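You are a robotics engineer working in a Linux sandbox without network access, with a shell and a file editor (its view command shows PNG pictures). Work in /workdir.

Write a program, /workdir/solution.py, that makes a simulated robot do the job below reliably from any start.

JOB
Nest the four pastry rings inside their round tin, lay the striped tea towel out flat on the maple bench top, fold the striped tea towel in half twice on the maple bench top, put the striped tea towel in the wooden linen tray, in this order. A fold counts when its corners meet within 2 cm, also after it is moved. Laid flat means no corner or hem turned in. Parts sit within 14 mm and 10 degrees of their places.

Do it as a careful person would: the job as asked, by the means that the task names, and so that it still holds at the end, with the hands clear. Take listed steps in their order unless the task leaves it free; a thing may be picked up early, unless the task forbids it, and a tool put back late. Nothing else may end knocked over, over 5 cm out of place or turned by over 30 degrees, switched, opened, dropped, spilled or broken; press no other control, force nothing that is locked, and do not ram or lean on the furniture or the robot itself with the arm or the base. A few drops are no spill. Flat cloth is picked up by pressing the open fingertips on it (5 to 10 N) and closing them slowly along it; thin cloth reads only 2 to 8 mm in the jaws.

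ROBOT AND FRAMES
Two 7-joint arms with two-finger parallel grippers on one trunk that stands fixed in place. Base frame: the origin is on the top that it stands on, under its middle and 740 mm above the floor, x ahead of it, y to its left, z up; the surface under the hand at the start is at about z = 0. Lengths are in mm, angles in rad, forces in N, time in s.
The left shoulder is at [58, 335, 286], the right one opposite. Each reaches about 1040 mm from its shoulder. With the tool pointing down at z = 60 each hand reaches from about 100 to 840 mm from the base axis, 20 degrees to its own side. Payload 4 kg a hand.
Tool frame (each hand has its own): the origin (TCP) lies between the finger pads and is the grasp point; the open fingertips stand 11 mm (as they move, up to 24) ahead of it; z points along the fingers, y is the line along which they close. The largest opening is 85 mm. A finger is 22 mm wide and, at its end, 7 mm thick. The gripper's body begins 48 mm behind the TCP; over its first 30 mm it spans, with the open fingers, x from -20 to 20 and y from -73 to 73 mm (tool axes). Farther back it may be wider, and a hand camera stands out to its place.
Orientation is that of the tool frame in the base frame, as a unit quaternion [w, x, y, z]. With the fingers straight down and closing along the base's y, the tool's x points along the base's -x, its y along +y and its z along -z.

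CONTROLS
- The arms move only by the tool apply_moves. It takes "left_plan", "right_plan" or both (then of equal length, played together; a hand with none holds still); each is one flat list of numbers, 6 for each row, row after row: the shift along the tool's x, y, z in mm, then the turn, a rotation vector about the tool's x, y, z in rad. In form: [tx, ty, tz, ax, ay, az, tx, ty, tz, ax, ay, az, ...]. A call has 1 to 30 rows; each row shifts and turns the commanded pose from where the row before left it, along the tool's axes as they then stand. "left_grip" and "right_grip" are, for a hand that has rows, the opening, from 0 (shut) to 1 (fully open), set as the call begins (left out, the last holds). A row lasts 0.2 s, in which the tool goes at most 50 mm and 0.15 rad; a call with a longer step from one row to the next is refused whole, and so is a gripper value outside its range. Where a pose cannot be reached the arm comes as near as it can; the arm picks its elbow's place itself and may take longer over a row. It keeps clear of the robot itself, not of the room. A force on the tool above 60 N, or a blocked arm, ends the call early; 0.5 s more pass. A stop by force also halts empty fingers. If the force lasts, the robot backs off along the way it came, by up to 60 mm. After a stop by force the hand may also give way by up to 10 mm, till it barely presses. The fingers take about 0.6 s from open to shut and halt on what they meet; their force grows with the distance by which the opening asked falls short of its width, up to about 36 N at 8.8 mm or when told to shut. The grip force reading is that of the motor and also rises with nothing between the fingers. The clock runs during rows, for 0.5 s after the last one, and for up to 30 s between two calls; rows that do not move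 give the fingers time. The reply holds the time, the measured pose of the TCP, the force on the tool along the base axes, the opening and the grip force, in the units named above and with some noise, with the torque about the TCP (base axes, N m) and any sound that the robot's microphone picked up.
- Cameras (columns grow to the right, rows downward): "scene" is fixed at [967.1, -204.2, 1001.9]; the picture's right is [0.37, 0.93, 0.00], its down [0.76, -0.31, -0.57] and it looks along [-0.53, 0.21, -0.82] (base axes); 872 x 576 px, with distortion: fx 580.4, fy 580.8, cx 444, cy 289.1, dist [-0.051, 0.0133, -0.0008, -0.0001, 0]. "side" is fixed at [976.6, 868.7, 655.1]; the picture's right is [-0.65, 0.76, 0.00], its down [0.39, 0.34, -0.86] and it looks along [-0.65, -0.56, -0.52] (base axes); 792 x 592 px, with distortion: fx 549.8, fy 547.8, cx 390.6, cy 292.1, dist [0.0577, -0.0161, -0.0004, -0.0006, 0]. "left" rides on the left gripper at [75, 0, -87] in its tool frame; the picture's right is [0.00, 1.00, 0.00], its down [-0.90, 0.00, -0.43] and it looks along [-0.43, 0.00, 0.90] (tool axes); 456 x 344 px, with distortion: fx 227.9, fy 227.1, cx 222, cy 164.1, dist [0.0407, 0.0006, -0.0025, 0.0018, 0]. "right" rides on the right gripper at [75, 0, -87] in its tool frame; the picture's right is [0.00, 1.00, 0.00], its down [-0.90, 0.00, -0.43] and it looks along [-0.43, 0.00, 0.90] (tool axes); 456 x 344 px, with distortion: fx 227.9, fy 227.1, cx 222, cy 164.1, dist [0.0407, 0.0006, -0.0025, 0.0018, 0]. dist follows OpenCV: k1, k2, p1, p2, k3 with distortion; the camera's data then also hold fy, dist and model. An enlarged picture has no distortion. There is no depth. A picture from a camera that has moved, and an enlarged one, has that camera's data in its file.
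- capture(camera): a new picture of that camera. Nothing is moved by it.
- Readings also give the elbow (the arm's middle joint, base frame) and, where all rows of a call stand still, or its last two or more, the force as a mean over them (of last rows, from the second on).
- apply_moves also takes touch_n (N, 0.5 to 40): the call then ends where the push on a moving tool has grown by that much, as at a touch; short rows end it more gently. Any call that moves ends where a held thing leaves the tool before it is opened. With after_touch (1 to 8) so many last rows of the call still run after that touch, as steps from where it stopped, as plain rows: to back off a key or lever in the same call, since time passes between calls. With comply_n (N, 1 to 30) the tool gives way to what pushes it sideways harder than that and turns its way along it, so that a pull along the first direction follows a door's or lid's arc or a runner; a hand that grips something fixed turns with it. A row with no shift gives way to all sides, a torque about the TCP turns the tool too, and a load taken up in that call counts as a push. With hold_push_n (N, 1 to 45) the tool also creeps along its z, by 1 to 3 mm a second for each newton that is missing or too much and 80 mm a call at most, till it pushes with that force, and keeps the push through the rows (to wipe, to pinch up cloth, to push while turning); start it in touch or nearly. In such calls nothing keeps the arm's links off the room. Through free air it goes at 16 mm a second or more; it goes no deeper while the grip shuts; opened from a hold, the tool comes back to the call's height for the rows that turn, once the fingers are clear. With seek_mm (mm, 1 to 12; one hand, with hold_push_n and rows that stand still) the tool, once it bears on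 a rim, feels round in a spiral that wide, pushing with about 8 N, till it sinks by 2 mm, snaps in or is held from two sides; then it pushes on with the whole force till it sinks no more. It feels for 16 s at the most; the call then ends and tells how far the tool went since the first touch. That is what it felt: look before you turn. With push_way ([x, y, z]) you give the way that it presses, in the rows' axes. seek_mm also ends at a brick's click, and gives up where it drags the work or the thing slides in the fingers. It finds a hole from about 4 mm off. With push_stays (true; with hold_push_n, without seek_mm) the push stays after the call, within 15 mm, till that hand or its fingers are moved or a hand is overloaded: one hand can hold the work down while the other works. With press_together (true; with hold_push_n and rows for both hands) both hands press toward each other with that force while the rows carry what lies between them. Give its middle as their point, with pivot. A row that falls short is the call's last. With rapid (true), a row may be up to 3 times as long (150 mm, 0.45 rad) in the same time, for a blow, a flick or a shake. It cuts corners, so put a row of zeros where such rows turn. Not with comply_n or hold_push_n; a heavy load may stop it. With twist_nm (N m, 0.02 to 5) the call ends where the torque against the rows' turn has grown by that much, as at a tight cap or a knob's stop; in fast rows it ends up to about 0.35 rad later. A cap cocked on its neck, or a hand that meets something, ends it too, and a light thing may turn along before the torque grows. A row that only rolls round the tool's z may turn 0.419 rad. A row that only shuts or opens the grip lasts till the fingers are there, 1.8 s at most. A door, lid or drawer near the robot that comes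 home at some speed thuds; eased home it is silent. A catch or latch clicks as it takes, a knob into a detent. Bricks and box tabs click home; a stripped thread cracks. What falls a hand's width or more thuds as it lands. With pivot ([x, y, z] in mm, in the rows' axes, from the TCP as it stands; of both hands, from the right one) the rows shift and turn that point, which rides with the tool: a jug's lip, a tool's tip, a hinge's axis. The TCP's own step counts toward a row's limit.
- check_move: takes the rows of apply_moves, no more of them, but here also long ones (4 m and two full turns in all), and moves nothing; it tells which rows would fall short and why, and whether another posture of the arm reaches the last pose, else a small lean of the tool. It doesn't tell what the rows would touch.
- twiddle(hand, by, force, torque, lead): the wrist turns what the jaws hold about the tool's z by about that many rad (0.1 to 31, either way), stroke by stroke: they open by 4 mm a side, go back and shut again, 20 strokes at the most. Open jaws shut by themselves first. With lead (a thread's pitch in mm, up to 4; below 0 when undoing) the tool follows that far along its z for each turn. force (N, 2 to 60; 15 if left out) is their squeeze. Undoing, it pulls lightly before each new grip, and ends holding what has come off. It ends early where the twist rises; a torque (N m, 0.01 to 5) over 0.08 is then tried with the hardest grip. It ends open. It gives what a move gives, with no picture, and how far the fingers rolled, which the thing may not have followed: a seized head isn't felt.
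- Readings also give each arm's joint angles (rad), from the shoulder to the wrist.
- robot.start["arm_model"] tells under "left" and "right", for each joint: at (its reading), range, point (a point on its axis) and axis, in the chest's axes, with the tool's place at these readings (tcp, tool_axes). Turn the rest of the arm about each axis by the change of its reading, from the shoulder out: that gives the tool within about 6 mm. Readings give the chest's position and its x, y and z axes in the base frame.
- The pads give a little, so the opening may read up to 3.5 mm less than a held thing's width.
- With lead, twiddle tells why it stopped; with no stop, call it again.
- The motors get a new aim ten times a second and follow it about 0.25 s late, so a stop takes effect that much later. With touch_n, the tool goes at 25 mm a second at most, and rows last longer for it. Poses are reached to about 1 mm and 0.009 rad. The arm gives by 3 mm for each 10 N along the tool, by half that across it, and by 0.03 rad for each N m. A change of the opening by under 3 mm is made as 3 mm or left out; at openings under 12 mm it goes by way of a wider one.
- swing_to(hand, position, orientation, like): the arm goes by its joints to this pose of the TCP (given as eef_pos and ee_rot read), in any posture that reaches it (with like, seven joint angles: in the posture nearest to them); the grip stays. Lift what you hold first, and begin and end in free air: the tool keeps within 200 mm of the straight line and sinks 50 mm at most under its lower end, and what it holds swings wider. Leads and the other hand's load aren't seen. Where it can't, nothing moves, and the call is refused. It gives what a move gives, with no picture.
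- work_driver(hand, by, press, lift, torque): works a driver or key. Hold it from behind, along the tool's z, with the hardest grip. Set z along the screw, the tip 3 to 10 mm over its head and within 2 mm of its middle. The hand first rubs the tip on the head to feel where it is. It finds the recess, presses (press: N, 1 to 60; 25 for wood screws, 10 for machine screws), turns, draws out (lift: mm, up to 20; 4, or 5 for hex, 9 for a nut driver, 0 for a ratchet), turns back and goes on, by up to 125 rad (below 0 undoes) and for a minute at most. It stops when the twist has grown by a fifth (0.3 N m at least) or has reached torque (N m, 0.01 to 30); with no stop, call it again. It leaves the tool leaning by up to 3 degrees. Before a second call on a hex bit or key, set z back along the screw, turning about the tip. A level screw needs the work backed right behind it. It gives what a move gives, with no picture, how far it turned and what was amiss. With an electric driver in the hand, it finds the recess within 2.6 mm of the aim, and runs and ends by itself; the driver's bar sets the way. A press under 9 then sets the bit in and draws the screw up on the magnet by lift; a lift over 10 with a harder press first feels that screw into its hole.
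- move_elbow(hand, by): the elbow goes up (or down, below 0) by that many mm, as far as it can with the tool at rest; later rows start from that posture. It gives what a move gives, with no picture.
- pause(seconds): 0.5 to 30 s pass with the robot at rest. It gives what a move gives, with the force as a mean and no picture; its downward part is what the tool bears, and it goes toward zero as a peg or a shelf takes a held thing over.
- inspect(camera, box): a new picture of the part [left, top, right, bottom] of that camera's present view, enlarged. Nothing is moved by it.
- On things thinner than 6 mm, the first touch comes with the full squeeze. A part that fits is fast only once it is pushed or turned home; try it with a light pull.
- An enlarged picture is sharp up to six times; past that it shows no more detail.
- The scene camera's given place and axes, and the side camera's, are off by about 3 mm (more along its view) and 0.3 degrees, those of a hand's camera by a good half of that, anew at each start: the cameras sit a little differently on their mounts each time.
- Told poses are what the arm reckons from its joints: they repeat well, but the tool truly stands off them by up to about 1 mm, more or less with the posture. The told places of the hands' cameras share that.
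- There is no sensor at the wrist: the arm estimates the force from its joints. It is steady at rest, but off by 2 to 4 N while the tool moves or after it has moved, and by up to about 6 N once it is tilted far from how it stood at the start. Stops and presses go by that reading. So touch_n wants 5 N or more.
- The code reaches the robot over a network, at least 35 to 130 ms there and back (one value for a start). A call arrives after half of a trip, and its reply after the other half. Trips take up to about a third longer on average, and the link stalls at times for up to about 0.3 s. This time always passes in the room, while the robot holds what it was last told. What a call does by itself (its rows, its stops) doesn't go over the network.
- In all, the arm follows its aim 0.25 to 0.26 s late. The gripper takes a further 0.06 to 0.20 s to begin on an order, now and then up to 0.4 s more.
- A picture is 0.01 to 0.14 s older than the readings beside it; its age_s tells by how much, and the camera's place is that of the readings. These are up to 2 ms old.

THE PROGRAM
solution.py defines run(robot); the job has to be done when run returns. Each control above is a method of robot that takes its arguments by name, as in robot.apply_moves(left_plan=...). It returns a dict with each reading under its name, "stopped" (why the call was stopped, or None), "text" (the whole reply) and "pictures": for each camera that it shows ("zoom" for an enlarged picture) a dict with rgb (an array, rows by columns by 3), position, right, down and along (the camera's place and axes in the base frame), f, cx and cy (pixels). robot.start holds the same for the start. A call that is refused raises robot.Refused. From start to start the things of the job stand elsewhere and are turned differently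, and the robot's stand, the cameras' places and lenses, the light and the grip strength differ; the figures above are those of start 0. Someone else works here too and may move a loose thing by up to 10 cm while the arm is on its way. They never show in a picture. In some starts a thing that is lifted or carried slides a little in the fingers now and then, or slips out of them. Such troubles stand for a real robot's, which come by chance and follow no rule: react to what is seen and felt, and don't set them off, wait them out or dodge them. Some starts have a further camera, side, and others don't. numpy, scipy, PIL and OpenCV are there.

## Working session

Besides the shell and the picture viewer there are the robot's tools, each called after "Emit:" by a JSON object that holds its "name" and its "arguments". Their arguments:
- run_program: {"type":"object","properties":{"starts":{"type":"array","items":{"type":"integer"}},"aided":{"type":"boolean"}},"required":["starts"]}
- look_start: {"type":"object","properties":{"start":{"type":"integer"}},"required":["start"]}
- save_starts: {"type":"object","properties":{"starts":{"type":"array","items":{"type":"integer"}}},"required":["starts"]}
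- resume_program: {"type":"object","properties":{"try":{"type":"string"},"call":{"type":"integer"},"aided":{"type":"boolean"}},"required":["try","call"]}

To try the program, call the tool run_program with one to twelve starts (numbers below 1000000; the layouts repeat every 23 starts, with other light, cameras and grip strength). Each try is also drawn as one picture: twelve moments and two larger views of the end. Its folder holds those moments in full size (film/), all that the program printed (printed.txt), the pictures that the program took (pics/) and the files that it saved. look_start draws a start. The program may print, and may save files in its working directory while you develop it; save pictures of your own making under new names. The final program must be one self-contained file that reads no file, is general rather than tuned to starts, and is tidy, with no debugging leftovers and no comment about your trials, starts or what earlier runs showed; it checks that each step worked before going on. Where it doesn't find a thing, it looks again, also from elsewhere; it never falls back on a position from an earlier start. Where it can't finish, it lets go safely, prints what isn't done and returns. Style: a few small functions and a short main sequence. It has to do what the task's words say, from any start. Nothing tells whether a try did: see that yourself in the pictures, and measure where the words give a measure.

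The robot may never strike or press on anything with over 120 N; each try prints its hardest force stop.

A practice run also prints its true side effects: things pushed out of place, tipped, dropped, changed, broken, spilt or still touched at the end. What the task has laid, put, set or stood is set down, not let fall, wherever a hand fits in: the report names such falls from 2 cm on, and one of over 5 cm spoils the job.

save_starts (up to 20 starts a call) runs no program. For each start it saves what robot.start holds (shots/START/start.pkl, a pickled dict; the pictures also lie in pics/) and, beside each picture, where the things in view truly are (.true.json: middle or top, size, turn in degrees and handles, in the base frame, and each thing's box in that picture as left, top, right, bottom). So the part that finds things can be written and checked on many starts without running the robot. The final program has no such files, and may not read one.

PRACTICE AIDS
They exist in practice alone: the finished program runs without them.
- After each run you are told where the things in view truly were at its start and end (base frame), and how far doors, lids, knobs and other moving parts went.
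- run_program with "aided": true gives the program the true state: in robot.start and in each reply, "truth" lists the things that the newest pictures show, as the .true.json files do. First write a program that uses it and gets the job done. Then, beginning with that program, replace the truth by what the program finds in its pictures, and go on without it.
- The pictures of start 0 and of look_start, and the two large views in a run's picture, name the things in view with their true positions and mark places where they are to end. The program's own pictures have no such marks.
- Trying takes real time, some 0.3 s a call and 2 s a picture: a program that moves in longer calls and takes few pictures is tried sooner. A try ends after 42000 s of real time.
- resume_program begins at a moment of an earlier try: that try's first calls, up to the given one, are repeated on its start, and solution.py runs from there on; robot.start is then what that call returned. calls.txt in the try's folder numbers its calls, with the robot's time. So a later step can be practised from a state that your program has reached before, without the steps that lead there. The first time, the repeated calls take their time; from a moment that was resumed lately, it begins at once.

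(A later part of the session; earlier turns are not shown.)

```bash
cd /workdir && cat src/10_head.py src/20_vision.py src/27_cloth.py src/30_robot.py src/45_tray.py
```

```text
"""Nest four pastry rings in their tin, then spread a tea towel, fold it twice and lay it in the tray.

Lengths are in mm and angles in rad, in the robot's base frame.
"""
from collections import namedtuple
from contextlib import suppress
from itertools import product, repeat, takewhile

import cv2
import numpy as np
from scipy import ndimage
from scipy.optimize import least_squares, minimize
from scipy.spatial.transform import Rotation

RINGS = {"red": 30, "yellow": 40, "green": 50, "blue": 60}  # diameters, in the order of nesting
RING_HEIGHT = 28
RIM_INSET = 1.6  # from a ring's outside to the middle of its fluted edge
TIN_DIAMETER, TIN_HEIGHT, TIN_FLOOR = 72, 14, 2.5
BOARD_SIZE, BOARD_HEIGHT = (270, 190), 10
TRAY_SIZE, TRAY_HEIGHT, TRAY_FLOOR = (320, 260), 30, 6
TOWEL_LONG, TOWEL_SHORT = 470, 330
BENCH_FRONT = 577
HANDS = ("left", "right")
UP = np.array([0.0, 0.0, 1.0])

Pose = namedtuple("Pose", "at axes")
Round = namedtuple("Round", "at axis")  # a ring's middle, or the middle of the tin's rim
Rect = namedtuple("Rect", "at angle size")  # size[0] lies along the angle


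class Trouble(Exception):
    """A step did not go as it should."""


# ---------------------------------------------------------------- geometry

def norm(v):
    return np.linalg.norm(v, axis=-1)


def unit(v):
    return np.asarray(v, float) / max(norm(v), 1e-9)


def heading(angle):
    return np.array([np.cos(angle), np.sin(angle)])


def bearing(v):
    return np.arctan2(v[1], v[0])


def across(v):
    return np.array([-v[1], v[0]])


def rotated(v, angle):
    return np.cos(angle) * np.asarray(v) + np.sin(angle) * across(v)


def at_height(xy, z):
    xy = np.asarray(xy, float)[..., :2]
    return np.concatenate([xy, np.full(xy.shape[:-1] + (1,), float(z))], -1)


def turned(vector):
    return Rotation.from_rotvec(vector).as_matrix()


def turn_onto(a, b):
    """The smallest rotation that takes direction a to direction b."""
    normal = np.cross(a, b)
    return turned(unit(normal) * np.arctan2(norm(normal), a @ b))


def tilt(axis):
    return np.arccos(min(abs(axis[2]), 1.0))


def downward(yaw=0.0, pitch=0.0):
    """Tool axes with the fingers down; at yaw 0 they close along y, with the camera toward the robot."""
    return turned(UP * yaw) @ np.diag([-1.0, 1.0, -1.0]) @ turned([0, pitch, 0])


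def circle(centre, axis, radius, count=60):
    angles = np.arange(count) * 2 * np.pi / count
    return centre + radius * at_height(heading(angles).T, 0) @ turn_onto(UP, axis).T


def ball(centre, radius):
    return np.concatenate([circle(centre, axis, radius, 16) for axis in np.eye(3)])


def rect_axes(rect):
    return np.array([heading(rect.angle), across(heading(rect.angle))])


def rect_corners(rect):
    signs = np.array([[1, 1], [-1, 1], [-1, -1], [1, -1]])
    return rect.at + (signs * rect.size / 2) @ rect_axes(rect)


def rect_outline(rect, count=30):
    corners = rect_corners(rect)
    return np.linspace(corners, np.roll(corners, -1, 0), count, endpoint=False).reshape(-1, 2)


def outside_by(rect, points):
    """How far points lie outside a rectangle; below 0 inside it."""
    beyond = np.abs((np.asarray(points)[..., :2] - rect.at) @ rect_axes(rect).T) - np.array(rect.size) / 2
    return norm(np.maximum(beyond, 0)) + np.minimum(beyond.max(-1), 0)


# ---------------------------------------------------------------- pictures

def project(picture, points):
    rays = np.asarray(points, float) - picture["position"]
    depth = np.maximum(rays @ picture["along"], 1.0)
    x, y = rays @ picture["right"] / depth, rays @ picture["down"] / depth
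    if "dist" in picture:
        k1, k2, p1, p2, k3 = picture["dist"]
        r = np.minimum(x * x + y * y, 2.0)
        gain = 1 + r * (k1 + r * (k2 + r * k3))
        x, y = x * gain + 2 * p1 * x * y + p2 * (r + 2 * x * x), y * gain + p1 * (r + 2 * y * y) + 2 * p2 * x * y
    return np.stack([picture["cx"] + picture["f"] * x, picture["cy"] + picture.get("fy", picture["f"]) * y], -1)


def sample(image, pixels, beyond=0.0):
    return ndimage.map_coordinates(image.astype(np.float32, copy=False), [pixels[..., 1], pixels[..., 0]],
                                   output=float, order=1, cval=beyond)


def disc(radius):
    size = 2 * int(round(radius)) + 1
    return cv2.getStructuringElement(cv2.MORPH_ELLIPSE, (size, size))


def morph(mask, operation, radius):
    return cv2.morphologyEx(mask.astype(np.uint8), operation, disc(radius)) > 0


def largest(mask):
    labels, count = ndimage.label(mask)
    return labels == 1 + np.argmax(np.bincount(labels.ravel())[1:]) if count else mask


def edge_distance(mask):
    """Signed distance in pixels from a mask's edge; below 0 inside it."""
    out, inside = (cv2.distanceTransform(m.astype(np.uint8), cv2.DIST_L2, 5) for m in (~mask, mask))
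    return np.where(mask, 0.5 - inside, out - 0.5).clip(-1e3, 1e3)


def tints(rgb, wood):
    """Brightness, red against green and green against blue, as logarithms relative to the bench's wood."""
    logs = np.log(cv2.GaussianBlur(rgb.astype(np.float32), (0, 0), 0.8) / wood + 0.04)
    return logs.mean(-1), logs[..., 0] - logs[..., 1], logs[..., 1] - logs[..., 2]


def colours(rgb, wood):
    _, red, yellow = tints(rgb, wood)
    masks = {"red": red > 0.35,
             "yellow": (yellow > 0.45) & (np.abs(red) < 0.25),
             "green": (red < -0.22) & (yellow > -0.06),
             "blue": yellow < -0.5}
    painted = np.any(list(masks.values()), 0)
    masks["grey"] = (red + yellow < -0.28) & ~painted
    masks["thing"] = masks["grey"] | painted
    return masks


class Plan:
    """What pictures show of a level plane, seen from straight above: rows run along x, columns along y."""

    def __init__(self, pictures, low, high, z=0.0, step=2.0):
        self.low, self.step = np.array(low, float), step
        self.points = np.stack(np.meshgrid(*(np.arange(a, b, step) for a, b in zip(low, high)), indexing="ij"), -1)
        self.rgb = np.ones(self.points.shape[:2] + (3,), np.float32)
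        self.seen = np.zeros(self.points.shape[:2], bool)
        for picture in pictures:
            pixels = project(picture, at_height(self.points, z)).astype(np.float32)
            fresh = (sample(picture["clear"], pixels) > 0.99) & ~self.seen
            rgb = cv2.remap(picture["rgb"], pixels, None, cv2.INTER_LINEAR) / picture["wood"]
            self.rgb[fresh] = rgb[fresh]
            self.seen |= fresh
        self.masks = colours(self.rgb, 1.0)

    def read(self, image, points, beyond=0.0):
        return sample(image, (np.asarray(points)[..., :2] - self.low)[..., ::-1] / self.step, beyond)

    def peak(self, score):
        return self.points[np.unravel_index(np.argmax(score), score.shape)]

    def morph(self, mask, operation, radius):
        return morph(mask, operation, radius / self.step)


def fit_rect(plan, feature, size, near, far):
    """The rectangle along whose outline the feature falls most from `near` inside to `far` outside."""
    def bands(at, angle):
        return [rect_outline(Rect(at, angle, np.add(size, 2 * grow)), 80) for grow in (-near, far)]

    reach = int(norm(size) / 2 / plan.step) + 10
    found = []
    for angle in np.radians(np.arange(-90, 90, 2)):
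        kernel = np.zeros((2 * reach + 1,) * 2, np.float32)
        for band, sign in zip(bands(np.zeros(2), angle), (1, -1)):
            np.add.at(kernel, tuple(np.round(band / plan.step + reach).astype(int).T), sign / len(band))
        score = cv2.filter2D(feature, -1, kernel, borderType=cv2.BORDER_CONSTANT)
        found.append((score.max(), angle, plan.peak(score)))
    score, angle, at = max(found, key=lambda f: f[0])
    return Rect(at, angle, size), score




Cloth = namedtuple("Cloth", "plan mask outline")
Sheet = namedtuple("Sheet", "cloth corners hems missing")  # from the far left corner and the left hem on, anticlockwise


def find_cloth(picture, z):
    plan = Plan([picture], (110, -620), (BENCH_FRONT, 560), z, 1.5)
    mask = towel_mask(plan)
    if mask.sum() * plan.step ** 2 < 4000:
        return None
    contour = max(cv2.findContours(mask.astype(np.uint8), cv2.RETR_EXTERNAL, cv2.CHAIN_APPROX_NONE)[0], key=len)[:, 0]
    return Cloth(plan, mask, plan.points[contour[:, 1], contour[:, 0]])


def cloth_area(cloth):
    return cloth.mask.sum() * cloth.plan.step ** 2


def cloth_near(cloth, at, radius):
    points = cloth.plan.points[cloth.mask]
    return points[norm(points - at) < radius]


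def cloth_tip(cloth, score):
    """The outline's point with the highest score, and the direction from it into the cloth."""
    tip = cloth.outline[np.argmax(score)]
    return tip, unit(cloth_near(cloth, tip, 60).mean(0) - tip)


def free_corner(cloth, y):
    """The point of a heap, in easy reach of the left hand, that sticks out farthest and is most like a square corner."""
    filled = cv2.filter2D(cloth.mask.astype(np.float32), -1, disc(30 / cloth.plan.step).astype(np.float32))
    share = cloth.plan.read(filled, cloth.outline) / disc(30 / cloth.plan.step).sum()
    awkward = (np.abs(norm(cloth.outline - SHOULDERS["left"][:2]) - 480) > 240) | (cloth.outline[:, 0] > BENCH_FRONT - 4)
    awkward |= np.abs(cloth.outline[:, 1] - y) > TOWEL_LONG / 2 + 40
    out = norm(cloth.outline - cloth.plan.points[cloth.mask].mean(0))
    return cloth_tip(cloth, out - 300 * np.abs(share - 0.25) - 200 * awkward)


def hem_line(outline, a, b, first, last):
    """A point on, and the direction of, the outline along the given stretch of the way from a to b."""
    along, aside = ((outline - a) @ np.array([unit(b - a), across(unit(b - a))]).T).T
    points = outline[(along > first) & (along < last) & (np.abs(aside) < 50)]
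    if len(points) < 8:
        return a, unit(b - a)
    line = cv2.fitLine(points.astype(np.float32), cv2.DIST_L1, 0, 0.01, 0.01).ravel().astype(float)
    return line[2:], line[:2]


def crossing(one, other):
    return one[0] + one[1] * ((other[0] - one[0]) @ across(other[1])) / (one[1] @ across(other[1]) + 1e-9)


def fit_sheet(cloth):
    """Cloth as a four-sided sheet: where its hems would meet, their middles, and how much of each corner is missing."""
    outline = cloth.outline
    angle = (np.radians(cv2.minAreaRect(outline.astype(np.float32))[2]) + np.pi / 4) % (np.pi / 2) - np.pi / 4
    corners = [outline[np.argmax(outline @ heading(angle + np.pi / 4 + k * np.pi / 2))] for k in range(4)]
    for _ in range(2):
        corners = [crossing(*(hem_line(outline, a, b, 25, 0.45 * norm(b - a)) for b in (corners[k - 1], corners[k - 3])))
                   for k, a in enumerate(corners)]
    hems = [crossing(hem_line(outline, a, b, 0.35 * norm(b - a), 0.65 * norm(b - a)), ((a + b) / 2, across(unit(b - a))))
            for a, b in zip(corners, corners[1:] + corners)]
    return Sheet(cloth, np.array(corners), np.array(hems), np.array([norm(outline - at).min() for at in corners]))


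def side_lengths(sheet):
    return norm(sheet.corners - sheet.hems) + norm(np.roll(sheet.corners, -1, 0) - sheet.hems)


def stripe_direction(cloth, at, radius):
    """The way the stripes run around a place."""
    blue = cv2.GaussianBlur(cloth.plan.masks["blue"].astype(np.float32), (0, 0), 2)
    slopes = np.stack(np.gradient(blue), -1)[norm(cloth.plan.points - at) < radius]
    return np.linalg.eigh(slopes.T @ slopes)[1][:, 0]


def first_stripe(cloth, hem, inward):
    """How far in from a point on a long hem the first whole stripe runs."""
    steps = np.arange(22, 110, 0.5)
    strip = hem + steps[:, None, None] * inward + np.arange(-12, 13, 3)[:, None] * across(inward)
    labels, count = ndimage.label(cloth.plan.read(cloth.plan.masks["blue"], strip).mean(1) > 0.5)
    return steps[labels == 1].mean() if count else np.inf


# ---------------------------------------------------------------- the robot

SHOULDERS = {"left": np.array([60.0, 330.0, 286.0]), "right": np.array([60.0, -330.0, 286.0])}
CAMERA_IN_TOOL = np.array([75.0, 0.0, -87.0])
SIDE = {"left": 1, "right": -1}
OTHER = {"left": "right", "right": "left"}
PARKED = {"left": np.array([300.0, 640.0, 330.0]), "right": np.array([400.0, -440.0, 330.0])}
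MAX_OPENING = 85
TRAVEL_HEIGHT = 120
PATIENCE = 1800  # seconds after which a step that went wrong is not begun again


def tip_length(opening):
    """How far the fingertips stand ahead of the TCP."""
    return np.sqrt(57 ** 2 - (opening / 2 - 5.5) ** 2) - 32.7


def hand_boxes(opening):
    """The hand as boxes in the tool frame, each with its low and high corner: four of the fingers, body, camera."""
    tip, gap = tip_length(opening), opening / 2
    finger = [([-11, gap, tip - 20], [11, gap + 9, tip]), ([-19, 0.6 * gap, -50], [19, gap + 31, tip - 27])]
    mirrored = [([a[0], -b[1], a[2]], [b[0], -a[1], b[2]]) for a, b in finger]
    return np.array(finger + mirrored + [([-38, -45, -220], [38, 45, -65]), (CAMERA_IN_TOOL - 20, CAMERA_IN_TOOL + 20)])


def clearance(pose, opening, obstacles):
    """The least distance from the hand at this pose to any of these points."""
    local = ((obstacles - pose.at) @ pose.axes)[:, None]
    low, high = hand_boxes(opening).transpose(1, 0, 2)
    beyond = np.maximum(low - local, local - high)
    return (norm(np.maximum(beyond, 0)) + np.minimum(beyond.max(-1), 0)).min(initial=1e3)


def easy_yaw(hand, at, yaw=None, period=np.pi):
    """The yaw in the middle of the wrist's range at a place, or the equivalent of a yaw that is nearest to it."""
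    middle = bearing(at[:2] - SHOULDERS[hand][:2]) - np.pi
    return middle if yaw is None else middle + (yaw - middle + period / 2) % period - period / 2


def leaning(lean, yaw):
    """Tool axes at a yaw, leant over by a level rotation vector."""
    return turned(lean) @ downward(yaw)


def least_lean(radius, z):
    """How far the fingers should point away from the shoulder here, so that the elbow stays ahead of it if it can."""
    upper, fore, hand = 421, 314, 336
    costs = {}
    for lean in np.arange(-40, 60) / 50:
        wrist = np.array([radius - hand * np.sin(lean), z + hand * np.cos(lean) - SHOULDERS["left"][2]])
        span = norm(wrist)
        if 262 < span < 712:
            upper_rise = bearing(wrist) + np.arccos((span ** 2 + upper ** 2 - fore ** 2) / (2 * span * upper))
            fore_rise = bearing(wrist) - np.arccos((span ** 2 + fore ** 2 - upper ** 2) / (2 * span * fore))
            if fore_rise + np.pi / 2 - lean < 1.98:
                costs[lean] = abs(lean) + 5 * max(upper_rise - 1.48, 0)
    if not costs:
        raise Trouble("a place is out of reach")
    return min(costs, key=costs.get)


def fingertips(hand, at, z, yaw, opening=0, lean=None):
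    """The pose that has the fingertips at this place; with no lean given, as upright as the arm allows."""
    out = np.asarray(at, float)[:2] - SHOULDERS[hand][:2]
    middle = easy_yaw(hand, np.asarray(at, float))
    yaw = middle + np.clip((yaw - middle + np.pi) % (2 * np.pi) - np.pi, -2.9, 2.9)
    lean = least_lean(norm(out), z) * unit(out) if lean is None else lean
    axes = leaning(-at_height(across(lean), 0), yaw)
< truncated lines 368-400 >
...es[:, 2] for pose in (a, b))
    return norm(one[:, None] - other).min()


def as_rows(poses):
    return [float(value) for a, b in zip(poses, poses[1:])
            for value in (*a.axes.T @ (b.at - a.at), *Rotation.from_matrix(a.axes.T @ b.axes).as_rotvec())]


def shifted(pose, shift):
    return Pose(pose.at + shift, pose.axes)


def view_pose(target, distance, yaw):
    """The upright hand pose whose camera has the target in the middle of the view that the fingers leave free."""
    axes = downward(yaw)
    return Pose(target - axes @ (distance * unit([-0.19, 0, 1]) + CAMERA_IN_TOOL), axes)


def mount_error(picture, pose):
    """How far a hand camera sits from its told place, in the tool frame, by where it sees the open fingers' edges."""
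    field = edge_distance(morph(tints(picture["rgb"], picture["wood"])[0] < -0.85, cv2.MORPH_OPEN, 2))
    edges = np.concatenate([np.linspace([7.5, 42.6, 11], [-4.5, 42.6, 11], 8),
                            np.linspace([-10.5, 42.6, 5], [-10.5, 42.6, -13], 8)])
    edges, error = np.concatenate([edges, edges * [1, -1, 1]]), np.zeros(3)
    for softness in (7, 1):
        fit = least_squares(lambda e: sample(field, project(picture, pose.at + (edges - e) @ pose.axes.T), 30),
                            error, loss="cauchy", f_scale=softness)
        error = fit.x
    return error if np.mean(np.abs(fit.fun) < 1.5) > 0.8 else np.zeros(3)


class Bot:
    """The robot's controls in terms of poses in the base frame."""

    def __init__(self, robot):
        self.robot, self.readings, self.wood, self.mounts, self.asked = robot, robot.start, {}, {}, {}

    def pose(self, hand):
        w, x, y, z = self.readings[hand + "_ee_rot"]
        return Pose(np.array(self.readings[hand + "_eef_pos"], float), Rotation.from_quat([x, y, z, w]).as_matrix())

    def opening(self, hand):
        return self.readings[hand + "_grip_width"]

    def load(self, hand):
        return self.readings[hand + "_ft_force"][2]

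    def has_time(self):
        return self.readings["t"] < PATIENCE

    def holds(self, hand):
        return self.readings[hand + "_grasp_force"] > 5 and self.opening(hand) > 0.8

    def has_cloth(self, hand):
        return self.asked.get(hand) == 0 and 0.8 < self.opening(hand) < 20

    def send(self, paths, grips=None, **options):
        """Play lists of poses, one row from each to the next; gives the reason if that was stopped."""
        self.asked.update(grips or {})
        options.update({hand + "_grip": min(opening / MAX_OPENING, 1.0) for hand, opening in (grips or {}).items()})
        for first in range(0, len(next(iter(paths.values()))) - 1, 30):
            plans = {hand + "_plan": as_rows(path[first:first + 31]) for hand, path in paths.items()}
            try:
                self.readings = self.robot.apply_moves(**plans, **options)
            except self.robot.Refused as refusal:
                raise Trouble(f"a move was refused: {refusal}") from refusal
            if self.readings["stopped"]:
                return self.readings["stopped"]
        return None

    def route(self, ways, step, rest=0):
        """Rows through lists of waypoints, which the hands pass at the same moments."""
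        paths = {hand: [self.pose(hand)] for hand in ways}
        for goals in zip(*ways.values()):
            count = max(row_count(hand, paths[hand][-1], goal, step) for hand, goal in zip(ways, goals))
            for hand, goal in zip(ways, goals):
                paths[hand] += between(hand, paths[hand][-1], goal, count)
        return {hand: path + path[-1:] * rest for hand, path in paths.items()}

    def follow(self, ways, step=48, grips=None, rest=0):
        paths = self.route(ways, step, rest)
        gaps = [hands_apart(*poses) for poses in zip(*(paths.get(hand, repeat(self.pose(hand))) for hand in HANDS))]
        if min(gaps) < min(125, gaps[0] - 5):
            raise Trouble("the hands would come too near each other")
        stopped = self.send(paths, grips)
        if stopped:
            raise Trouble(stopped)
        for hand, way in ways.items():
            if norm(self.pose(hand).at - way[-1].at) > 15:
                raise Trouble(f"the {hand} hand did not get to its goal")

    def move(self, hand, *way, step=48, grip=None, rest=0):
        self.follow({hand: way}, step, None if grip is None else {hand: grip}, rest)

    def feel(self, hand, shift, step):
        """Move slowly until the tool meets something; tells whether it did."""
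        stopped = self.shift({hand: shift}, step, touch_n=6)
        if stopped and "as much as was asked" not in stopped:
            raise Trouble(stopped)
        return bool(stopped)

    def grip(self, grips, rows=1, **options):
        self.send({hand: [self.pose(hand)] * (rows + 1) for hand in grips}, grips, **options)

    def shift(self, shifts, step=48, **options):
        return self.send(self.route({hand: [shifted(self.pose(hand), shift)] for hand, shift in shifts.items()}, step),
                         **options)

    def rise(self, hands, z):
        low = [hand for hand in hands if self.pose(hand).at[2] < z]
        if low:
            self.follow({hand: [Pose(at_height(self.pose(hand).at, z), self.pose(hand).axes)] for hand in low})

    def park(self, hands):
        """Raise the hands and take them to their own sides, out of the fixed camera's view of the work."""
        if hands:
            self.rise(hands, TRAVEL_HEIGHT)
            self.unwind(hands)
            self.follow({hand: [parked(hand)] for hand in hands}, grips=dict.fromkeys(hands, MAX_OPENING))

    def unwind(self, hands):
        """Swing arms whose upper joints have wound round against each other back into their usual posture."""
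        for hand in hands:
            if abs(self.readings[hand + "_joint angles"][2]) > 1.3:
                self.rise([hand], 250)
                at, axes = parked(hand)
                x, y, z, w = Rotation.from_matrix(axes).as_quat().tolist()
                usual = [-SIDE[hand] * float(bearing(at - SHOULDERS[hand])), 0.2, 0, 1.5, 0, 1.4, 0]
                with suppress(self.robot.Refused):
                    self.readings = self.robot.swing_to(hand=hand, position=at.tolist(), orientation=[w, x, y, z],
                                                        like=usual)

    def calibrate(self):
        """Have each hand's camera look at its own fingertips against the bare back of the bench."""
        places = {"left": np.array([280.0, 330.0, 220.0]), "right": np.array([240.0, -140.0, 200.0])}
        self.follow({hand: [Pose(at, downward(-np.pi))] for hand, at in places.items()},
                    grips={hand: MAX_OPENING for hand in HANDS}, rest=2)
        for hand in HANDS:
            pose = self.pose(hand)
            tips = pose.at + np.array(list(product((-25, 25), (-55, 55), [11]))) @ pose.axes.T
            self.mounts[hand] = mount_error(self.look(hand, tips), pose)
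        self.park(HANDS)

    def look(self, camera, around=None):
        """A picture, enlarged to what holds these points, with the wood's colour and where no robot is in the way."""
        if around is None or camera not in self.wood:
            picture = self.annotate(self.robot.capture(camera=camera)["pictures"][camera], camera)
            if around is None:
                return picture
        pixels = project(self.camera_now(camera), around)
        size = self.robot.start["pictures"][camera]["rgb"].shape[1::-1]
        low, high = np.clip(pixels.min(0), 0, np.subtract(size, 30)), np.clip(pixels.max(0), 30, size)
        box = [int(v) for v in (*low, *np.maximum(high, low + 30))]
        return self.annotate(self.robot.inspect(camera=camera, box=box)["pictures"]["zoom"], camera)

    def camera_now(self, camera):
        picture = dict(self.robot.start["pictures"][camera])
        if camera in HANDS:
            then, now = Bot(self.robot).pose(camera), self.pose(camera)
            turn = now.axes @ then.axes.T
            picture.update({axis: turn @ picture[axis] for axis in ("right", "down", "along")},
                           position=now.at + turn @ (picture["position"] - then.at))
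        return picture

    def annotate(self, picture, camera):
        if camera in self.mounts:
            picture = dict(picture, position=picture["position"] + self.pose(camera).axes @ self.mounts[camera])
        picture = dict(picture, clear=(~self.own_body(picture, camera)).astype(np.float32))
        if camera not in self.wood:
            pixels = project(picture, np.array(list(product(range(120, 560, 6), range(-120, 400, 6), [0]))))
            columns, rows = pixels[sample(picture["clear"], pixels) > 0.99].astype(int).T
            rgb = picture["rgb"][rows, columns].astype(np.float32)
            warmth = rgb[:, 0] / (rgb[:, 2] + 1)
            self.wood[camera] = np.median(rgb[warmth > 0.85 * np.percentile(warmth, 70)], 0)
        return dict(picture, wood=self.wood[camera])

    def own_body(self, picture, camera):
        """The pixels that the robot's hands and arms cover."""
        parts = []
        for hand in HANDS:
            pose, shoulder = self.pose(hand), SHOULDERS[hand]
            boxes = hand_boxes(self.opening(hand)) + np.array([[-1.5], [1.5]])
            parts += [pose.at + np.array(list(product(*box.T))) @ pose.axes.T
                      for box in (boxes[:4] if hand == camera else boxes)]
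            joints = [at_height(shoulder, 0), shoulder, np.array(self.readings[hand + "_elbow"], float),
                      pose.at - 310 * pose.axes[:, 2], pose.at - 190 * pose.axes[:, 2]]
            for a, b in list(zip(joints, joints[1:]))[:1 if hand == camera else None]:
                parts.append(np.concatenate([circle(end, unit(b - a), 58, 12) for end in np.linspace(a, b, 8)]))
        parts.append(np.concatenate([circle(z * UP, UP, 60, 12) for z in (0, 120)]))
        covered = np.zeros(picture["rgb"].shape[:2], bool)
        for points in parts:
            ahead = (points - picture["position"]) @ picture["along"] > 0.55 * norm(points - picture["position"])
            covered |= hull_mask(covered.shape, project(picture, points[ahead]))
        return covered




# ---------------------------------------------------------------- the tray

TRAY_WALL = 8
EASY_Y = 105  # where across the bench both hands work best together
ROOM = TOWEL_LONG / 2 + np.array([38, 22, 50])  # wanted from the flat towel's middle to the tray, board and tin


def look_down(bot, hand, at, distance, size, others=()):
    """A picture of a stretch of the bench from above, with the other hands named taken out of the way."""
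    tips = tips_of(view_pose(at_height(at, 0), distance, -np.pi))
    bot.rise([hand, *others], TRAVEL_HEIGHT)
    bot.unwind([hand, *others])
    ways = {other: [parked(other)] for other in others}
    bot.follow({**ways, hand: [fingertips(hand, tips, tips[2], -np.pi)]}, grips={hand: MAX_OPENING}, rest=1)
    return bot.look(hand, at_height(rect_outline(Rect(np.asarray(at, float)[:2], 0, size)), 10))


def measure_wooden(bot, hand, finder, places):
    """The tray or the board, by a hand's camera."""
    for place in places:
        found = finder([look_down(bot, hand, place, 520, (460, 560))])
        if found:
            return found
    raise Trouble("the tray or the board is nowhere to be seen")


def measure_tray(bot):
    tray = measure_wooden(bot, "right", find_tray, [(380, -290), (380, -150), (420, -420)])
    return tray._replace(angle=(tray.angle + np.pi / 2) % np.pi - np.pi / 2)


def slide_tray(bot, tray, shift):
    """Take the tray by the middle of its left wall and slide it over the bench."""
    wall = tray.at + rect_axes(tray)[1] * (TRAY_SIZE[1] - TRAY_WALL) / 2
    nearest = norm(np.linspace(wall, wall + shift, 8) - SHOULDERS["right"][:2]).min()
    lean = 1.1 * least_lean(nearest, TRAY_HEIGHT) * rect_axes(tray)[0]
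    bot.move("right", fingertips("right", wall, 90, tray.angle - np.pi, 30),
             fingertips("right", wall, TRAY_HEIGHT + 8, tray.angle - np.pi, 30, lean), grip=30)
    if bot.feel("right", -22 * UP, 5):
        raise Trouble("the fingers met the tray's rim")
    bot.grip({"right": 0})
    held = TRAY_WALL - 4 < bot.opening("right") < TRAY_WALL + 3
    if held:
        bot.shift({"right": at_height(shift, 0)}, 15)
    bot.grip({"right": 24})
    bot.rise(["right"], TRAVEL_HEIGHT)
    if not held:
        raise Trouble("the fingers did not get hold of the tray")


def side_toward_towel(rect, sign):
    outline = rect_outline(rect)
    return sign * np.max(sign * outline[outline[:, 0] > BENCH_FRONT - TOWEL_SHORT - 30, 1])


class Bench:
    """The free stretch of the bench beside the tray, and how far the tray was slid to widen it."""

    def __init__(self, bot):
        self.bot, self.slid, self.middle, self.tray_aside, self.has_room = bot, np.zeros(2), EASY_Y, None, False

    @property
    def folding_y(self):
        return np.clip(EASY_Y, self.middle - 95, self.middle + 95)

    def move_tray(self, tray, shift):
        slide_tray(self.bot, tray, shift)
        moved = measure_tray(self.bot)
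        self.slid = self.slid + (shift if norm(moved.at - tray.at - shift) > 25 else moved.at - tray.at)
        return moved

    def plan_room(self):
        """Find a place for the tray that leaves room for the flat towel."""
        tin = survey_rings(self.bot, "red").tin
        board = measure_wooden(self.bot, "left", find_board, [(420, 440), (420, 300), (420, 560)])
        tray = measure_tray(self.bot)
        high = min(side_toward_towel(board, -1) - ROOM[1], tin[1] - TIN_DIAMETER / 2 - ROOM[2])
        spare = high - side_toward_towel(tray, 1) - ROOM[0]
        self.middle, self.tray_aside = high - max(spare, 0) / 2, tray.at
        if spare < -8:
            self.tray_aside = tray.at + (max(135 - rect_corners(tray)[:, 0].min(), 0), spare)
        return tray

    def slide_tray_to(self, tray, place, slack):
        for _ in range(3):
            if norm(place - tray.at) < slack:
                return tray
            try:
                tray = self.move_tray(tray, place - tray.at)
            except Trouble:
                tray = measure_tray(self.bot)
        raise Trouble("the tray would not slide")

    def make_room(self):
        tray = self.plan_room() if self.tray_aside is None else measure_tray(self.bot)
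        self.slide_tray_to(tray, self.tray_aside, 12)
        self.has_room = True

    def bring_tray(self):
        """Slide the tray beside the folded towel, where both hands can work in it."""
        self.has_room = False
        return self.slide_tray_to(measure_tray(self.bot), np.array([395, self.folding_y - 310]), 25)

    def restore(self):
        for _ in range(3):
            if norm(self.slid) < 10:
                return
            with suppress(Trouble):
                self.move_tray(measure_tray(self.bot), -self.slid)
        raise Trouble("the tray is not back in its place")
```

```bash
cd /workdir && sed -n 60,100p src/30_robot.py; cat dev/mock.py; cat dev/ik.py | head -70; cat /tmp/ed.py
```

```text
def fingertips(hand, at, z, yaw, opening=0, lean=None):
    """The pose that has the fingertips at this place; with no lean given, as upright as the arm allows."""
    out = np.asarray(at, float)[:2] - SHOULDERS[hand][:2]
    middle = easy_yaw(hand, np.asarray(at, float))
    yaw = middle + np.clip((yaw - middle + np.pi) % (2 * np.pi) - np.pi, -2.9, 2.9)
    lean = least_lean(norm(out), z) * unit(out) if lean is None else lean
    axes = leaning(-at_height(across(lean), 0), yaw)
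    return Pose(at_height(at, z) - tip_length(opening) * axes[:, 2], axes)


def parked(hand):
    return Pose(PARKED[hand], downward(easy_yaw(hand, PARKED[hand])))


def tips_of(pose, opening=0):
    return pose.at + tip_length(opening) * pose.axes[:, 2]


def lean_and_yaw(hand, pose):
    lean = turn_onto(-UP, pose.axes[:, 2])
    yaw = bearing(-(lean.T @ pose.axes)[:, 0])
    return Rotation.from_matrix(lean).as_rotvec(), easy_yaw(hand, pose.at, yaw, 2 * np.pi)


def between(hand, a, b, count):
    """Poses along the straight way from a to b, with the wrist turning the way that its range allows."""
    (lean_a, yaw_a), (lean_b, yaw_b) = lean_and_yaw(hand, a), lean_and_yaw(hand, b)
    return [Pose(a.at + (b.at - a.at) * t, leaning(lean_a + (lean_b - lean_a) * t, yaw_a + (yaw_b - yaw_a) * t))
            for t in np.arange(1, count + 1) / count]


def row_count(hand, a, b, step):
    (lean_a, yaw_a), (lean_b, yaw_b) = lean_and_yaw(hand, a), lean_and_yaw(hand, b)
    turn = norm(lean_b - lean_a) + abs(yaw_b - yaw_a)
    return int(np.ceil(max(norm(b.at - a.at) / step, turn / 0.145, 1e-3)))


def hands_apart(a, b):
    """The least distance between the two hands' axes, from the grippers' bodies up to the wrists."""
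"""kinematic dry run of solution.py: mock.py layout"""
import sys,os,pickle,json,numpy as np; sys.path.insert(0,'/workdir/dev'); sys.path.insert(0,'/workdir')
os.makedirs('/tmp/mock',exist_ok=True); os.chdir('/tmp/mock')
import solution as S, lay
from scipy.spatial.transform import Rotation as R
lo=int(sys.argv[1]); O=lay.things(lo)
class Refused(Exception): pass
class Mock:
    Refused=Refused
    def __init__(s):
        s.start=pickle.load(open(f'/workdir/shots/{lo}/start.pkl','rb')); s.r={k:v for k,v in s.start.items() if k!='pictures'}; s.t=0; s.worst={}
    def apply_moves(s,**kw):
        P={h:S.Bot.pose(type('B',(),{'readings':s.r}),h) for h in S.HANDS}; n=0; st=None
        rows={h:np.reshape(kw[h+'_plan'],(-1,6)) for h in S.HANDS if h+'_plan' in kw}
        assert len({len(r) for r in rows.values()})==1
        for i in range(len(next(iter(rows.values())))):
            for h,r in rows.items():
                assert np.linalg.norm(r[i,:3])<=50 and np.linalg.norm(r[i,3:])<=0.15,(h,r[i])
                p=P[h]; P[h]=p=S.Pose(p.at+p.axes@r[i,:3],p.axes@R.from_rotvec(r[i,3:]).as_matrix())
                w=p.at-312*p.axes[:,2]; d=np.linalg.norm(w-S.SHOULDERS[h]); yaw=S.lean_and_yaw(h,p)[1]-S.easy_yaw(h,p.at)
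                if not 228<d<722 or abs(yaw)>2.95: S.log('MOCK reach',h,p,d,yaw)
            seg={h:np.linspace(P[h].at-60*P[h].axes[:,2],P[h].at-312*P[h].axes[:,2],8) for h in P}
            d=np.linalg.norm(seg['left'][:,None]-seg['right'],axis=-1).min()
            if d<150: S.log('MOCK close',d,P['left'],P['right'])
            s.t+=0.2
        s.t+=0.6
        for h in rows:
            q=R.from_matrix(P[h].axes).as_quat(); s.r[h+'_eef_pos']=P[h].at; s.r[h+'_ee_rot']=q[[3,0,1,2]]
            if h+'_grip' in kw:
                g=kw[h+'_grip']; assert 0<=g<=1; hold=6.0 if 1 and s.r[h+'_grip_width']==30 and P[h].at[2]>33 and not kw.get('hold_push_n') else 4.5
                s.r[h+'_grip_width']=round(max(g*85,hold),1); s.r[h+'_grasp_force']=30 if g==0 else 0
        s.r['t']=s.t; return dict(s.r,stopped=st,text='')
    def capture(s,camera): return dict(s.r,pictures={camera:s.start['pictures'][camera]},text='')
    def inspect(s,camera,box): return dict(s.r,pictures={'zoom':s.start['pictures'][camera]},text='')
m=Mock()
def rect_of(k,size):
    c,_,y=O[k]; return S.Rect(np.array(c,float),np.radians(y-90),size)
state={'tray':rect_of('tray',S.TRAY_SIZE)}
S.find_tray=lambda p: state['tray']; S.find_board=lambda p: rect_of('board',S.BOARD_SIZE)
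_st=S.slide_tray
def st(bot,tray,shift): _st(bot,tray,shift); state['tray']=tray._replace(at=tray.at+shift)
S.slide_tray=st
def cloth(poly,stripe):
    pl=S.Plan([],(110,-620),(S.BENCH_FRONT,560),2,1.5); mask=np.zeros(pl.seen.shape,np.uint8)
    S.cv2.fillPoly(mask,[np.round((np.array(poly,float)-pl.low)/pl.step)[:,::-1].astype(np.int32)],1); mask=mask>0
    pl.masks['blue']=mask&((pl.points@S.across(S.heading(stripe)))%58<20)
    con=max(S.cv2.findContours(mask.astype(np.uint8),S.cv2.RETR_EXTERNAL,S.cv2.CHAIN_APPROX_NONE)[0],key=len)[:,0]
    return S.Cloth(pl,mask,pl.points[con[:,1],con[:,0]])
def box(x0,x1,y,w): return [(x0,y-w/2),(x1,y-w/2),(x1,y+w/2),(x0,y+w/2)]
F=int(os.environ.get('F',1))
def script():
    y=state['y']; t=np.array(O['towel']); fy=np.clip(105,y-95,y+95)
    yield cloth(t+np.array([[130,120],[40,110],[-100,0],[-100,-80],[60,-60],[110,40]]),0)
    yield cloth([(410,y-100),(450,y-60),(450,y+150),(340,y+150),(370,y-50)],0)
    for _ in range(2): yield cloth([(282,y-117*F),(540,y-280*F),(540,y+220*F)],0.92*F)
    yield cloth(box(300,630,y,470),1.57)
    b=box(232,564,y,470); yield cloth(b[:3]+[(252,y+235),(232,y+215)],1.57); yield cloth(box(300,630,y,470),1.57)
    yield cloth(b,1.57)
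    if S.V.get('iron'): yield cloth(b,1.57)
    yield cloth(box(232,564,fy,232),1.57)
    yield cloth(S.rect_corners(S.Rect(np.array([285.,fy+10]),-0.17,(167,238))),1.57)
    for d,w in ((12,145),(12,164),(0,164)): yield cloth(S.rect_corners(state["tray"]._replace(size=(236,w)))+(0,d),0)
    while True: yield cloth(b,1.57)
_mr=S.Bench.make_room
def mr(s): _mr(s); state['y']=s.middle
S.Bench.make_room=mr
g=script(); S._find_cloth=lambda p,z: next(g)
S.state=lambda *a: None
S._truth=lambda n: {'own_corners':np.zeros((4,3)),'lies_open':0,'top_z':0}
S.find_tray=lambda p: state['tray']; S.mount_error=lambda *a: np.zeros(3); S.nest_rings=lambda bot: None; S.find_ridge_end=lambda bot,guess: S.tips_of(guess)-22*guess.axes[:,2]; S.survey_rings=lambda *a: S.RingScene(np.array([500.,float(os.environ.get('TIN',450))]),0,0,0)
S.Bot.look=lambda s,c,a=None: None
S.snap=lambda *a: None; S.top_shortfall=lambda *a: 5
S.run(m)
L=open('log.txt').read().split('\n')
import itertools
out=[l[:150] for l in L if 'MOCK' in l or 'PRINT' in l or 'Error' in l or '  File' in l or 'STAGE tray' in l]
for k,grp in itertools.groupby(out,key=lambda l:l[l.find('MOCK'):][:12] if 'MOCK' in l else l): grp=list(grp); print(grp[len(grp)//2], f'x{len(grp)}' if len(grp)>1 else '')
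import sys; sys.path.insert(0,'/workdir/dev')
from off import *
M=pickle.load(open('/workdir/shots/140/start.pkl','rb'))['arm_model']
def fk(hand,q):
    m=M[hand]; R=np.eye(3); t=np.zeros(3); ax=[]; pt=[]
    for i in range(7):
        a=R@unit(m['axis'][i]); p=R@np.array(m['point'][i])+t; ax.append(a); pt.append(p)
        T=turned(a*(q[i]-m['at'][i])); R=T@R; t=T@(t-p)+p
    tcp=R@np.array(m['tcp'])+t; axes=R@np.array(m['tool_axes']).T
    J=np.array([np.concatenate([np.cross(a,tcp-p)/300,a]) for a,p in zip(ax,pt)]).T
    return Pose(tcp+[0,0,286],axes),J,pt[3]+[0,0,286]
def track(hand,q,poses,up=0.0):
    lo,hi=np.array(M[hand]['range']).T; out=[]
    for goal in poses:
        for _ in range(30):
            p,J,el=fk(hand,q); e=np.concatenate([(goal.at-p.at)/300,Rotation.from_matrix(goal.axes@p.axes.T).as_rotvec()])
            Ji=J.T@np.linalg.inv(J@J.T+1e-4*np.eye(6)); dq=Ji@e
            dq+=(np.eye(7)-Ji@J)@(-up*q*[0,0,1,0,0,0,0])
            q=np.clip(q+dq,lo,hi)
        out.append((q.copy(),norm(e[:3])*300,norm(e[3:]),el))
    return out
if __name__=='__main__':
  for y in (105,50,160):
   for hand in HANDS:
    s=SIDE[hand]; lean=np.array([0,-s*0.82]); Y=y+s*97
    def P(x,yy,z,yaw,lean=lean):
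        axes=leaning(-at_height(across(lean),0),yaw); return Pose(np.array([x,yy,z])-24*axes[:,2],axes)
    way=[parked(hand),P(520,y+s*80,100,-np.pi,0*lean),P(602,Y+s*45,80,-np.pi),P(602,Y+s*45,3,-np.pi),P(602,Y,3,-np.pi)]
    way+=[P(449+153*np.cos(t),Y,16+110*np.sin(t),-np.pi-s*t) for t in np.linspace(0,np.pi,9)]+[P(296,Y+s*40,100,-np.pi-s*np.pi),parked(hand)]
    q=np.array([-s*bearing(parked(hand).at-SHOULDERS[hand]),0.2,0,1.5,0,1.4,0.]); q=track(hand,q,[way[0]],0.1)[-1][0]
    print(hand,y)
    for a,b in zip(way,way[1:]):
        o=track(hand,q,between(hand,a,b,row_count(hand,a,b,30)),0.002); q=o[-1][0]
        if y==105 or max(x[1] for x in o)>1 or max(x[2] for x in o)>0.02 or b is way[-3]: print('  ',np.round(b.at),np.round(q,2),'err',round(max(x[1] for x in o)),round(max(x[2] for x in o),2),'elbow',np.round(o[-1][3]))
import re
def sub(path, old, new):
    s=open(path).read(); assert s.count(old)==1,(path,old,s.count(old)); open(path,'w').write(s.replace(old,new))
def between(path, first, last, new):
    s=open(path).read(); i=s.index(first); j=s.index(last,i) if last else len(s); open(path,'w').write(s[:i]+new+s[j:])
```

```bash
cd /workdir && cat dev/hooks.py dev/xlib.py src/90_debug.py | cut -c1-220
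```

```text
V = {}
_find_cloth = find_cloth
def find_cloth(picture, z):
    cl = _find_cloth(picture, z)
    try:
        c, t = tt(); s = fit_sheet(cl)
        gap = max(norm(a - b) for a in c for b in c)
        log('SEEN', f"open {t['lies_open']} top {t['top_z']:.0f} area {cloth_area(cl) / TOWEL_LONG / TOWEL_SHORT:.2f} miss {_c(s.missing)} len {_c(side_lengths(s))} pairs {norm(c[0] - c[1]):.0f},{norm(c[2] - c[3]):.0f} a
    except Exception as e: log('SEEN ?', repr(e))
    return cl
_sal = shut_and_lift
def shut_and_lift(bot, hands, kind):
    n = _S['n']; r = _sal(bot, hands, kind)
    log('PINCH', *[f"{h[0]}{bot.opening(h)}/{bot.readings[h + '_grasp_force']:.0f}" for h in hands], 'jam' * ((_S['n'] - n - 2) // 2))
    return r
def _step(name):
    f = globals()[name]
    def g(*a, **k):
        log('STEP', name + (str(a[2]) if name == 'smooth_corner' else a[1][0].upper() if name == 'trail' else '')); r = f(*a, **k)
        if name == 'stretch': log('span', r)
        if name == 'spread_towel': log('STAGE flat')
        if name == 'nest_rings': log('STAGE room')
        if name == 'lay_in_tray': log('STAGE tray', [o['centre'] for o in _S.get('truth', []) if 'centre' in o and ('towel' in o['name'] or 'tray' in o['name'])])
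        return r
    globals()[name] = g
for _n in ('nest_rings', 'spread_towel', 'trail', 'take_long_hem', 'lay_inward', 'lay_outward', 'draw_into_place', 'smooth_corner', 'fold_across', 'fold_along', 'move_folded', 'slide_tray', 'slide_cloth', 'stretch', 'set
_trace('measure_wooden', lambda a: 'linen tray' if a[1] == 'right' else 'drying')

# ---- experiment helpers
_T = []
def tt():
    t = _truth('tea towel') or {'own_corners': np.zeros((4, 3)), 'lies_open': 0, 'top_z': 0}; return np.array(t['own_corners']), t
def _c(a): return str(np.round(a).astype(int).tolist()).replace(' ', '')
def state(bot, tag=''):
    bot.robot.capture(camera='scene'); c, t = tt()
    log('STATE', tag, f"open {t['lies_open']} top {t['top_z']:.0f} pairs {norm(c[0] - c[1]):.0f},{norm(c[2] - c[3]):.0f} all {max(norm(a - b) for a in c for b in c):.0f}", _c(c)); return c
def snap(bot, cam, centre, w, h, label='', px=300):
    now = bot.camera_now(cam); d = (np.array(centre) - now['position']) @ now['along']
    p = project(now, np.array([centre], float))[0]; size = np.array(bot.robot.start['pictures'][cam]['rgb'].shape[1::-1]); half = np.array([w, h]) / 2 * now['f'] / d
    p = np.clip(p, half, size - half); box = [int(v) for v in (*np.maximum(p - half, 0), *np.minimum(p + half, size))]
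    pic = bot.robot.inspect(camera=cam, box=box)['pictures']['zoom']; im = np.ascontiguousarray(pic['rgb'][..., ::-1])
    if pic['down'][2] > 0.3: im = np.ascontiguousarray(im[::-1, ::-1])
    im = cv2.resize(im, (px, int(px * h / w)), interpolation=cv2.INTER_AREA)
    cv2.putText(im, label, (3, 14), 0, 0.45, (0, 0, 255), 1); _T.append(im)
def sheet_out(name, cols):
    if not _T: return
    H = max(i.shape[0] for i in _T); W = max(i.shape[1] for i in _T); rows = -(-len(_T) // cols); out = np.zeros((rows * H, cols * W, 3), np.uint8)
    for k, i in enumerate(_T): out[k // cols * H:k // cols * H + i.shape[0], k % cols * W:k % cols * W + i.shape[1]] = i
    cv2.imwrite(name + '.png', out); _T.clear()
def swing(bot, hand, pose):
    x, y, z, w = Rotation.from_matrix(pose.axes).as_quat().tolist()
    bot.readings = bot.robot.swing_to(hand=hand, position=pose.at.tolist(), orientation=[w, x, y, z])
def side_view(bot, x, y, z=75):
    s = 0.7071
    for ax in (np.array([[0, -s, -s], [-1, 0, 0], [0, s, -s]]).T, np.array([[0, -s, -s], [1, 0, 0], [0, s, -s]]).T):
        if np.linalg.det(ax) > 0: break
    bot.grip({'right': 85})
    swing(bot, 'right', Pose(np.array([x, y, 220.]), ax))
    p = bot.pose('right'); bot.send({'right': [Pose(p.at + (np.array([x, y, z]) - p.at) * t, p.axes) for t in np.linspace(0, 1, 6)]})


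# ================= development only
import builtins, functools, pickle, time, traceback
_log = open('log.txt', 'w'); _S = {'n': 0, 'pics': []}
def _fmt(v):
    if isinstance(v, Round): return f"R({np.round(v.at,1).tolist()} t{np.degrees(tilt(v.axis)):.0f})"
    if isinstance(v, Pose): return f"P({np.round(v.at).tolist()})"
    if isinstance(v, Rect): return f"Rect({np.round(v.at).tolist()} {np.degrees(v.angle):.1f} {np.round(v.size).tolist()})"
    if isinstance(v, np.ndarray): return str(np.round(v, 1).tolist()) if v.size < 17 else f'arr{v.shape}'
    if isinstance(v, dict): return 'pic' if 'rgb' in v else '{' + ','.join(f'{k}:{_fmt(x)}' for k, x in v.items()) + '}'
    if isinstance(v, (list, tuple)): return '[' + ','.join(map(_fmt, v[:8])) + ']'
    if isinstance(v, (float, np.floating)): return f'{v:.2f}'
    if isinstance(v, (Bot, Plan)): return ''
    return str(v)
def log(*a): builtins.print(f"[{_S['n']}|{_S.get('t',0):.0f}]", *map(_fmt, a), file=_log, flush=True)
def print(*a): log("PRINT", *a)
def _truth(name):
    for o in _S.get('truth', []):
        if name in o['name'] and 'centre' in o:
            if 'own_corners' in o: return {k: v for k, v in o.items() if k not in ('box', 'name', 'corners', 'centre')}
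            return o['centre'], o['tilt']
class _Spy:
    def __init__(s, r):
        s.r = r; s.start = r.start; s.Refused = r.Refused
        if len(s.start.get('pictures') or {}) < 3:
            reps = {c: r.capture(camera=c) for c in ('left', 'right', 'scene')}
            s.start = dict(r.start if 'left_eef_pos' in r.start else r.pause(seconds=0.5), pictures={c: p['pictures'][c] for c, p in reps.items()}, truth=reps['scene'].get('truth'))
    def __getattr__(s, name):
        def call(**kw):
            rep = getattr(s.r, name)(**kw); _S['n'] += 1
            if 't' in rep: _S['t'] = rep['t']
            if rep.get('truth'): _S['truth'] = rep['truth']
            extra = [l for l in rep['text'].split('\n') if not l.startswith(('left_', 'right_', 'chest', 't:', 'stops so far', 'left joints', 'right joints'))]
            if name == 'apply_moves':
                log('   mv', *[f"{h[0]}{np.round(rep[h+'_eef_pos']).astype(int).tolist()} F{np.round(rep[h+'_ft_force']).astype(int).tolist()} w{rep[h+'_grip_width']}/{rep[h+'_grasp_force']} j{np.round(rep[h+'_joint angl
            elif name not in ('capture', 'inspect'): log('   ', name, *extra)
            return rep
        return call
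def _trace(name, truth=None):
    f = globals().get(name)
    if f is None: return
    @functools.wraps(f)
    def g(*a, **k):
        if truth is None: log('>', name, *a)
        try: r = f(*a, **k)
        except Trouble as e: log('! ', name, str(e)); raise
        if truth is not None or r is not None: log('<', name, r, *([] if not truth else ['TRUE', _truth(truth(a))]))
        return r
    globals()[name] = g
_look = Bot.look
def _look2(s, camera, around=None):
    p = _look(s, camera, around)
    pickle.dump(dict(p, clear=p['clear'].astype(np.uint8), camera=camera, truth=_S.get('truth')), open(f"p{_S['n']:03d}.pkl", 'wb')); return p
Bot.look = _look2
for _n in ('survey_rings', 'level_tin', 'stand_up', 'nest_ring', 'let_go_of_ring', 'set_down'): _trace(_n)
_trace('fit_tin', lambda a: 'round tin'); _trace('fit_ring', lambda a: a[1] + ' pastry'); _trace('ring_in_tin', lambda a: a[2] + ' pastry'); _trace('mount_error', 0); _trace('slid_down', 0); _trace('fit_level_tin', lambd
_run = run
def run(robot):
    t0 = time.time()
    try: _run(_Spy(robot))
    except Exception: log(traceback.format_exc()); builtins.print(traceback.format_exc().strip().split('\n')[-1][:120])
    log('real', time.time() - t0)
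```

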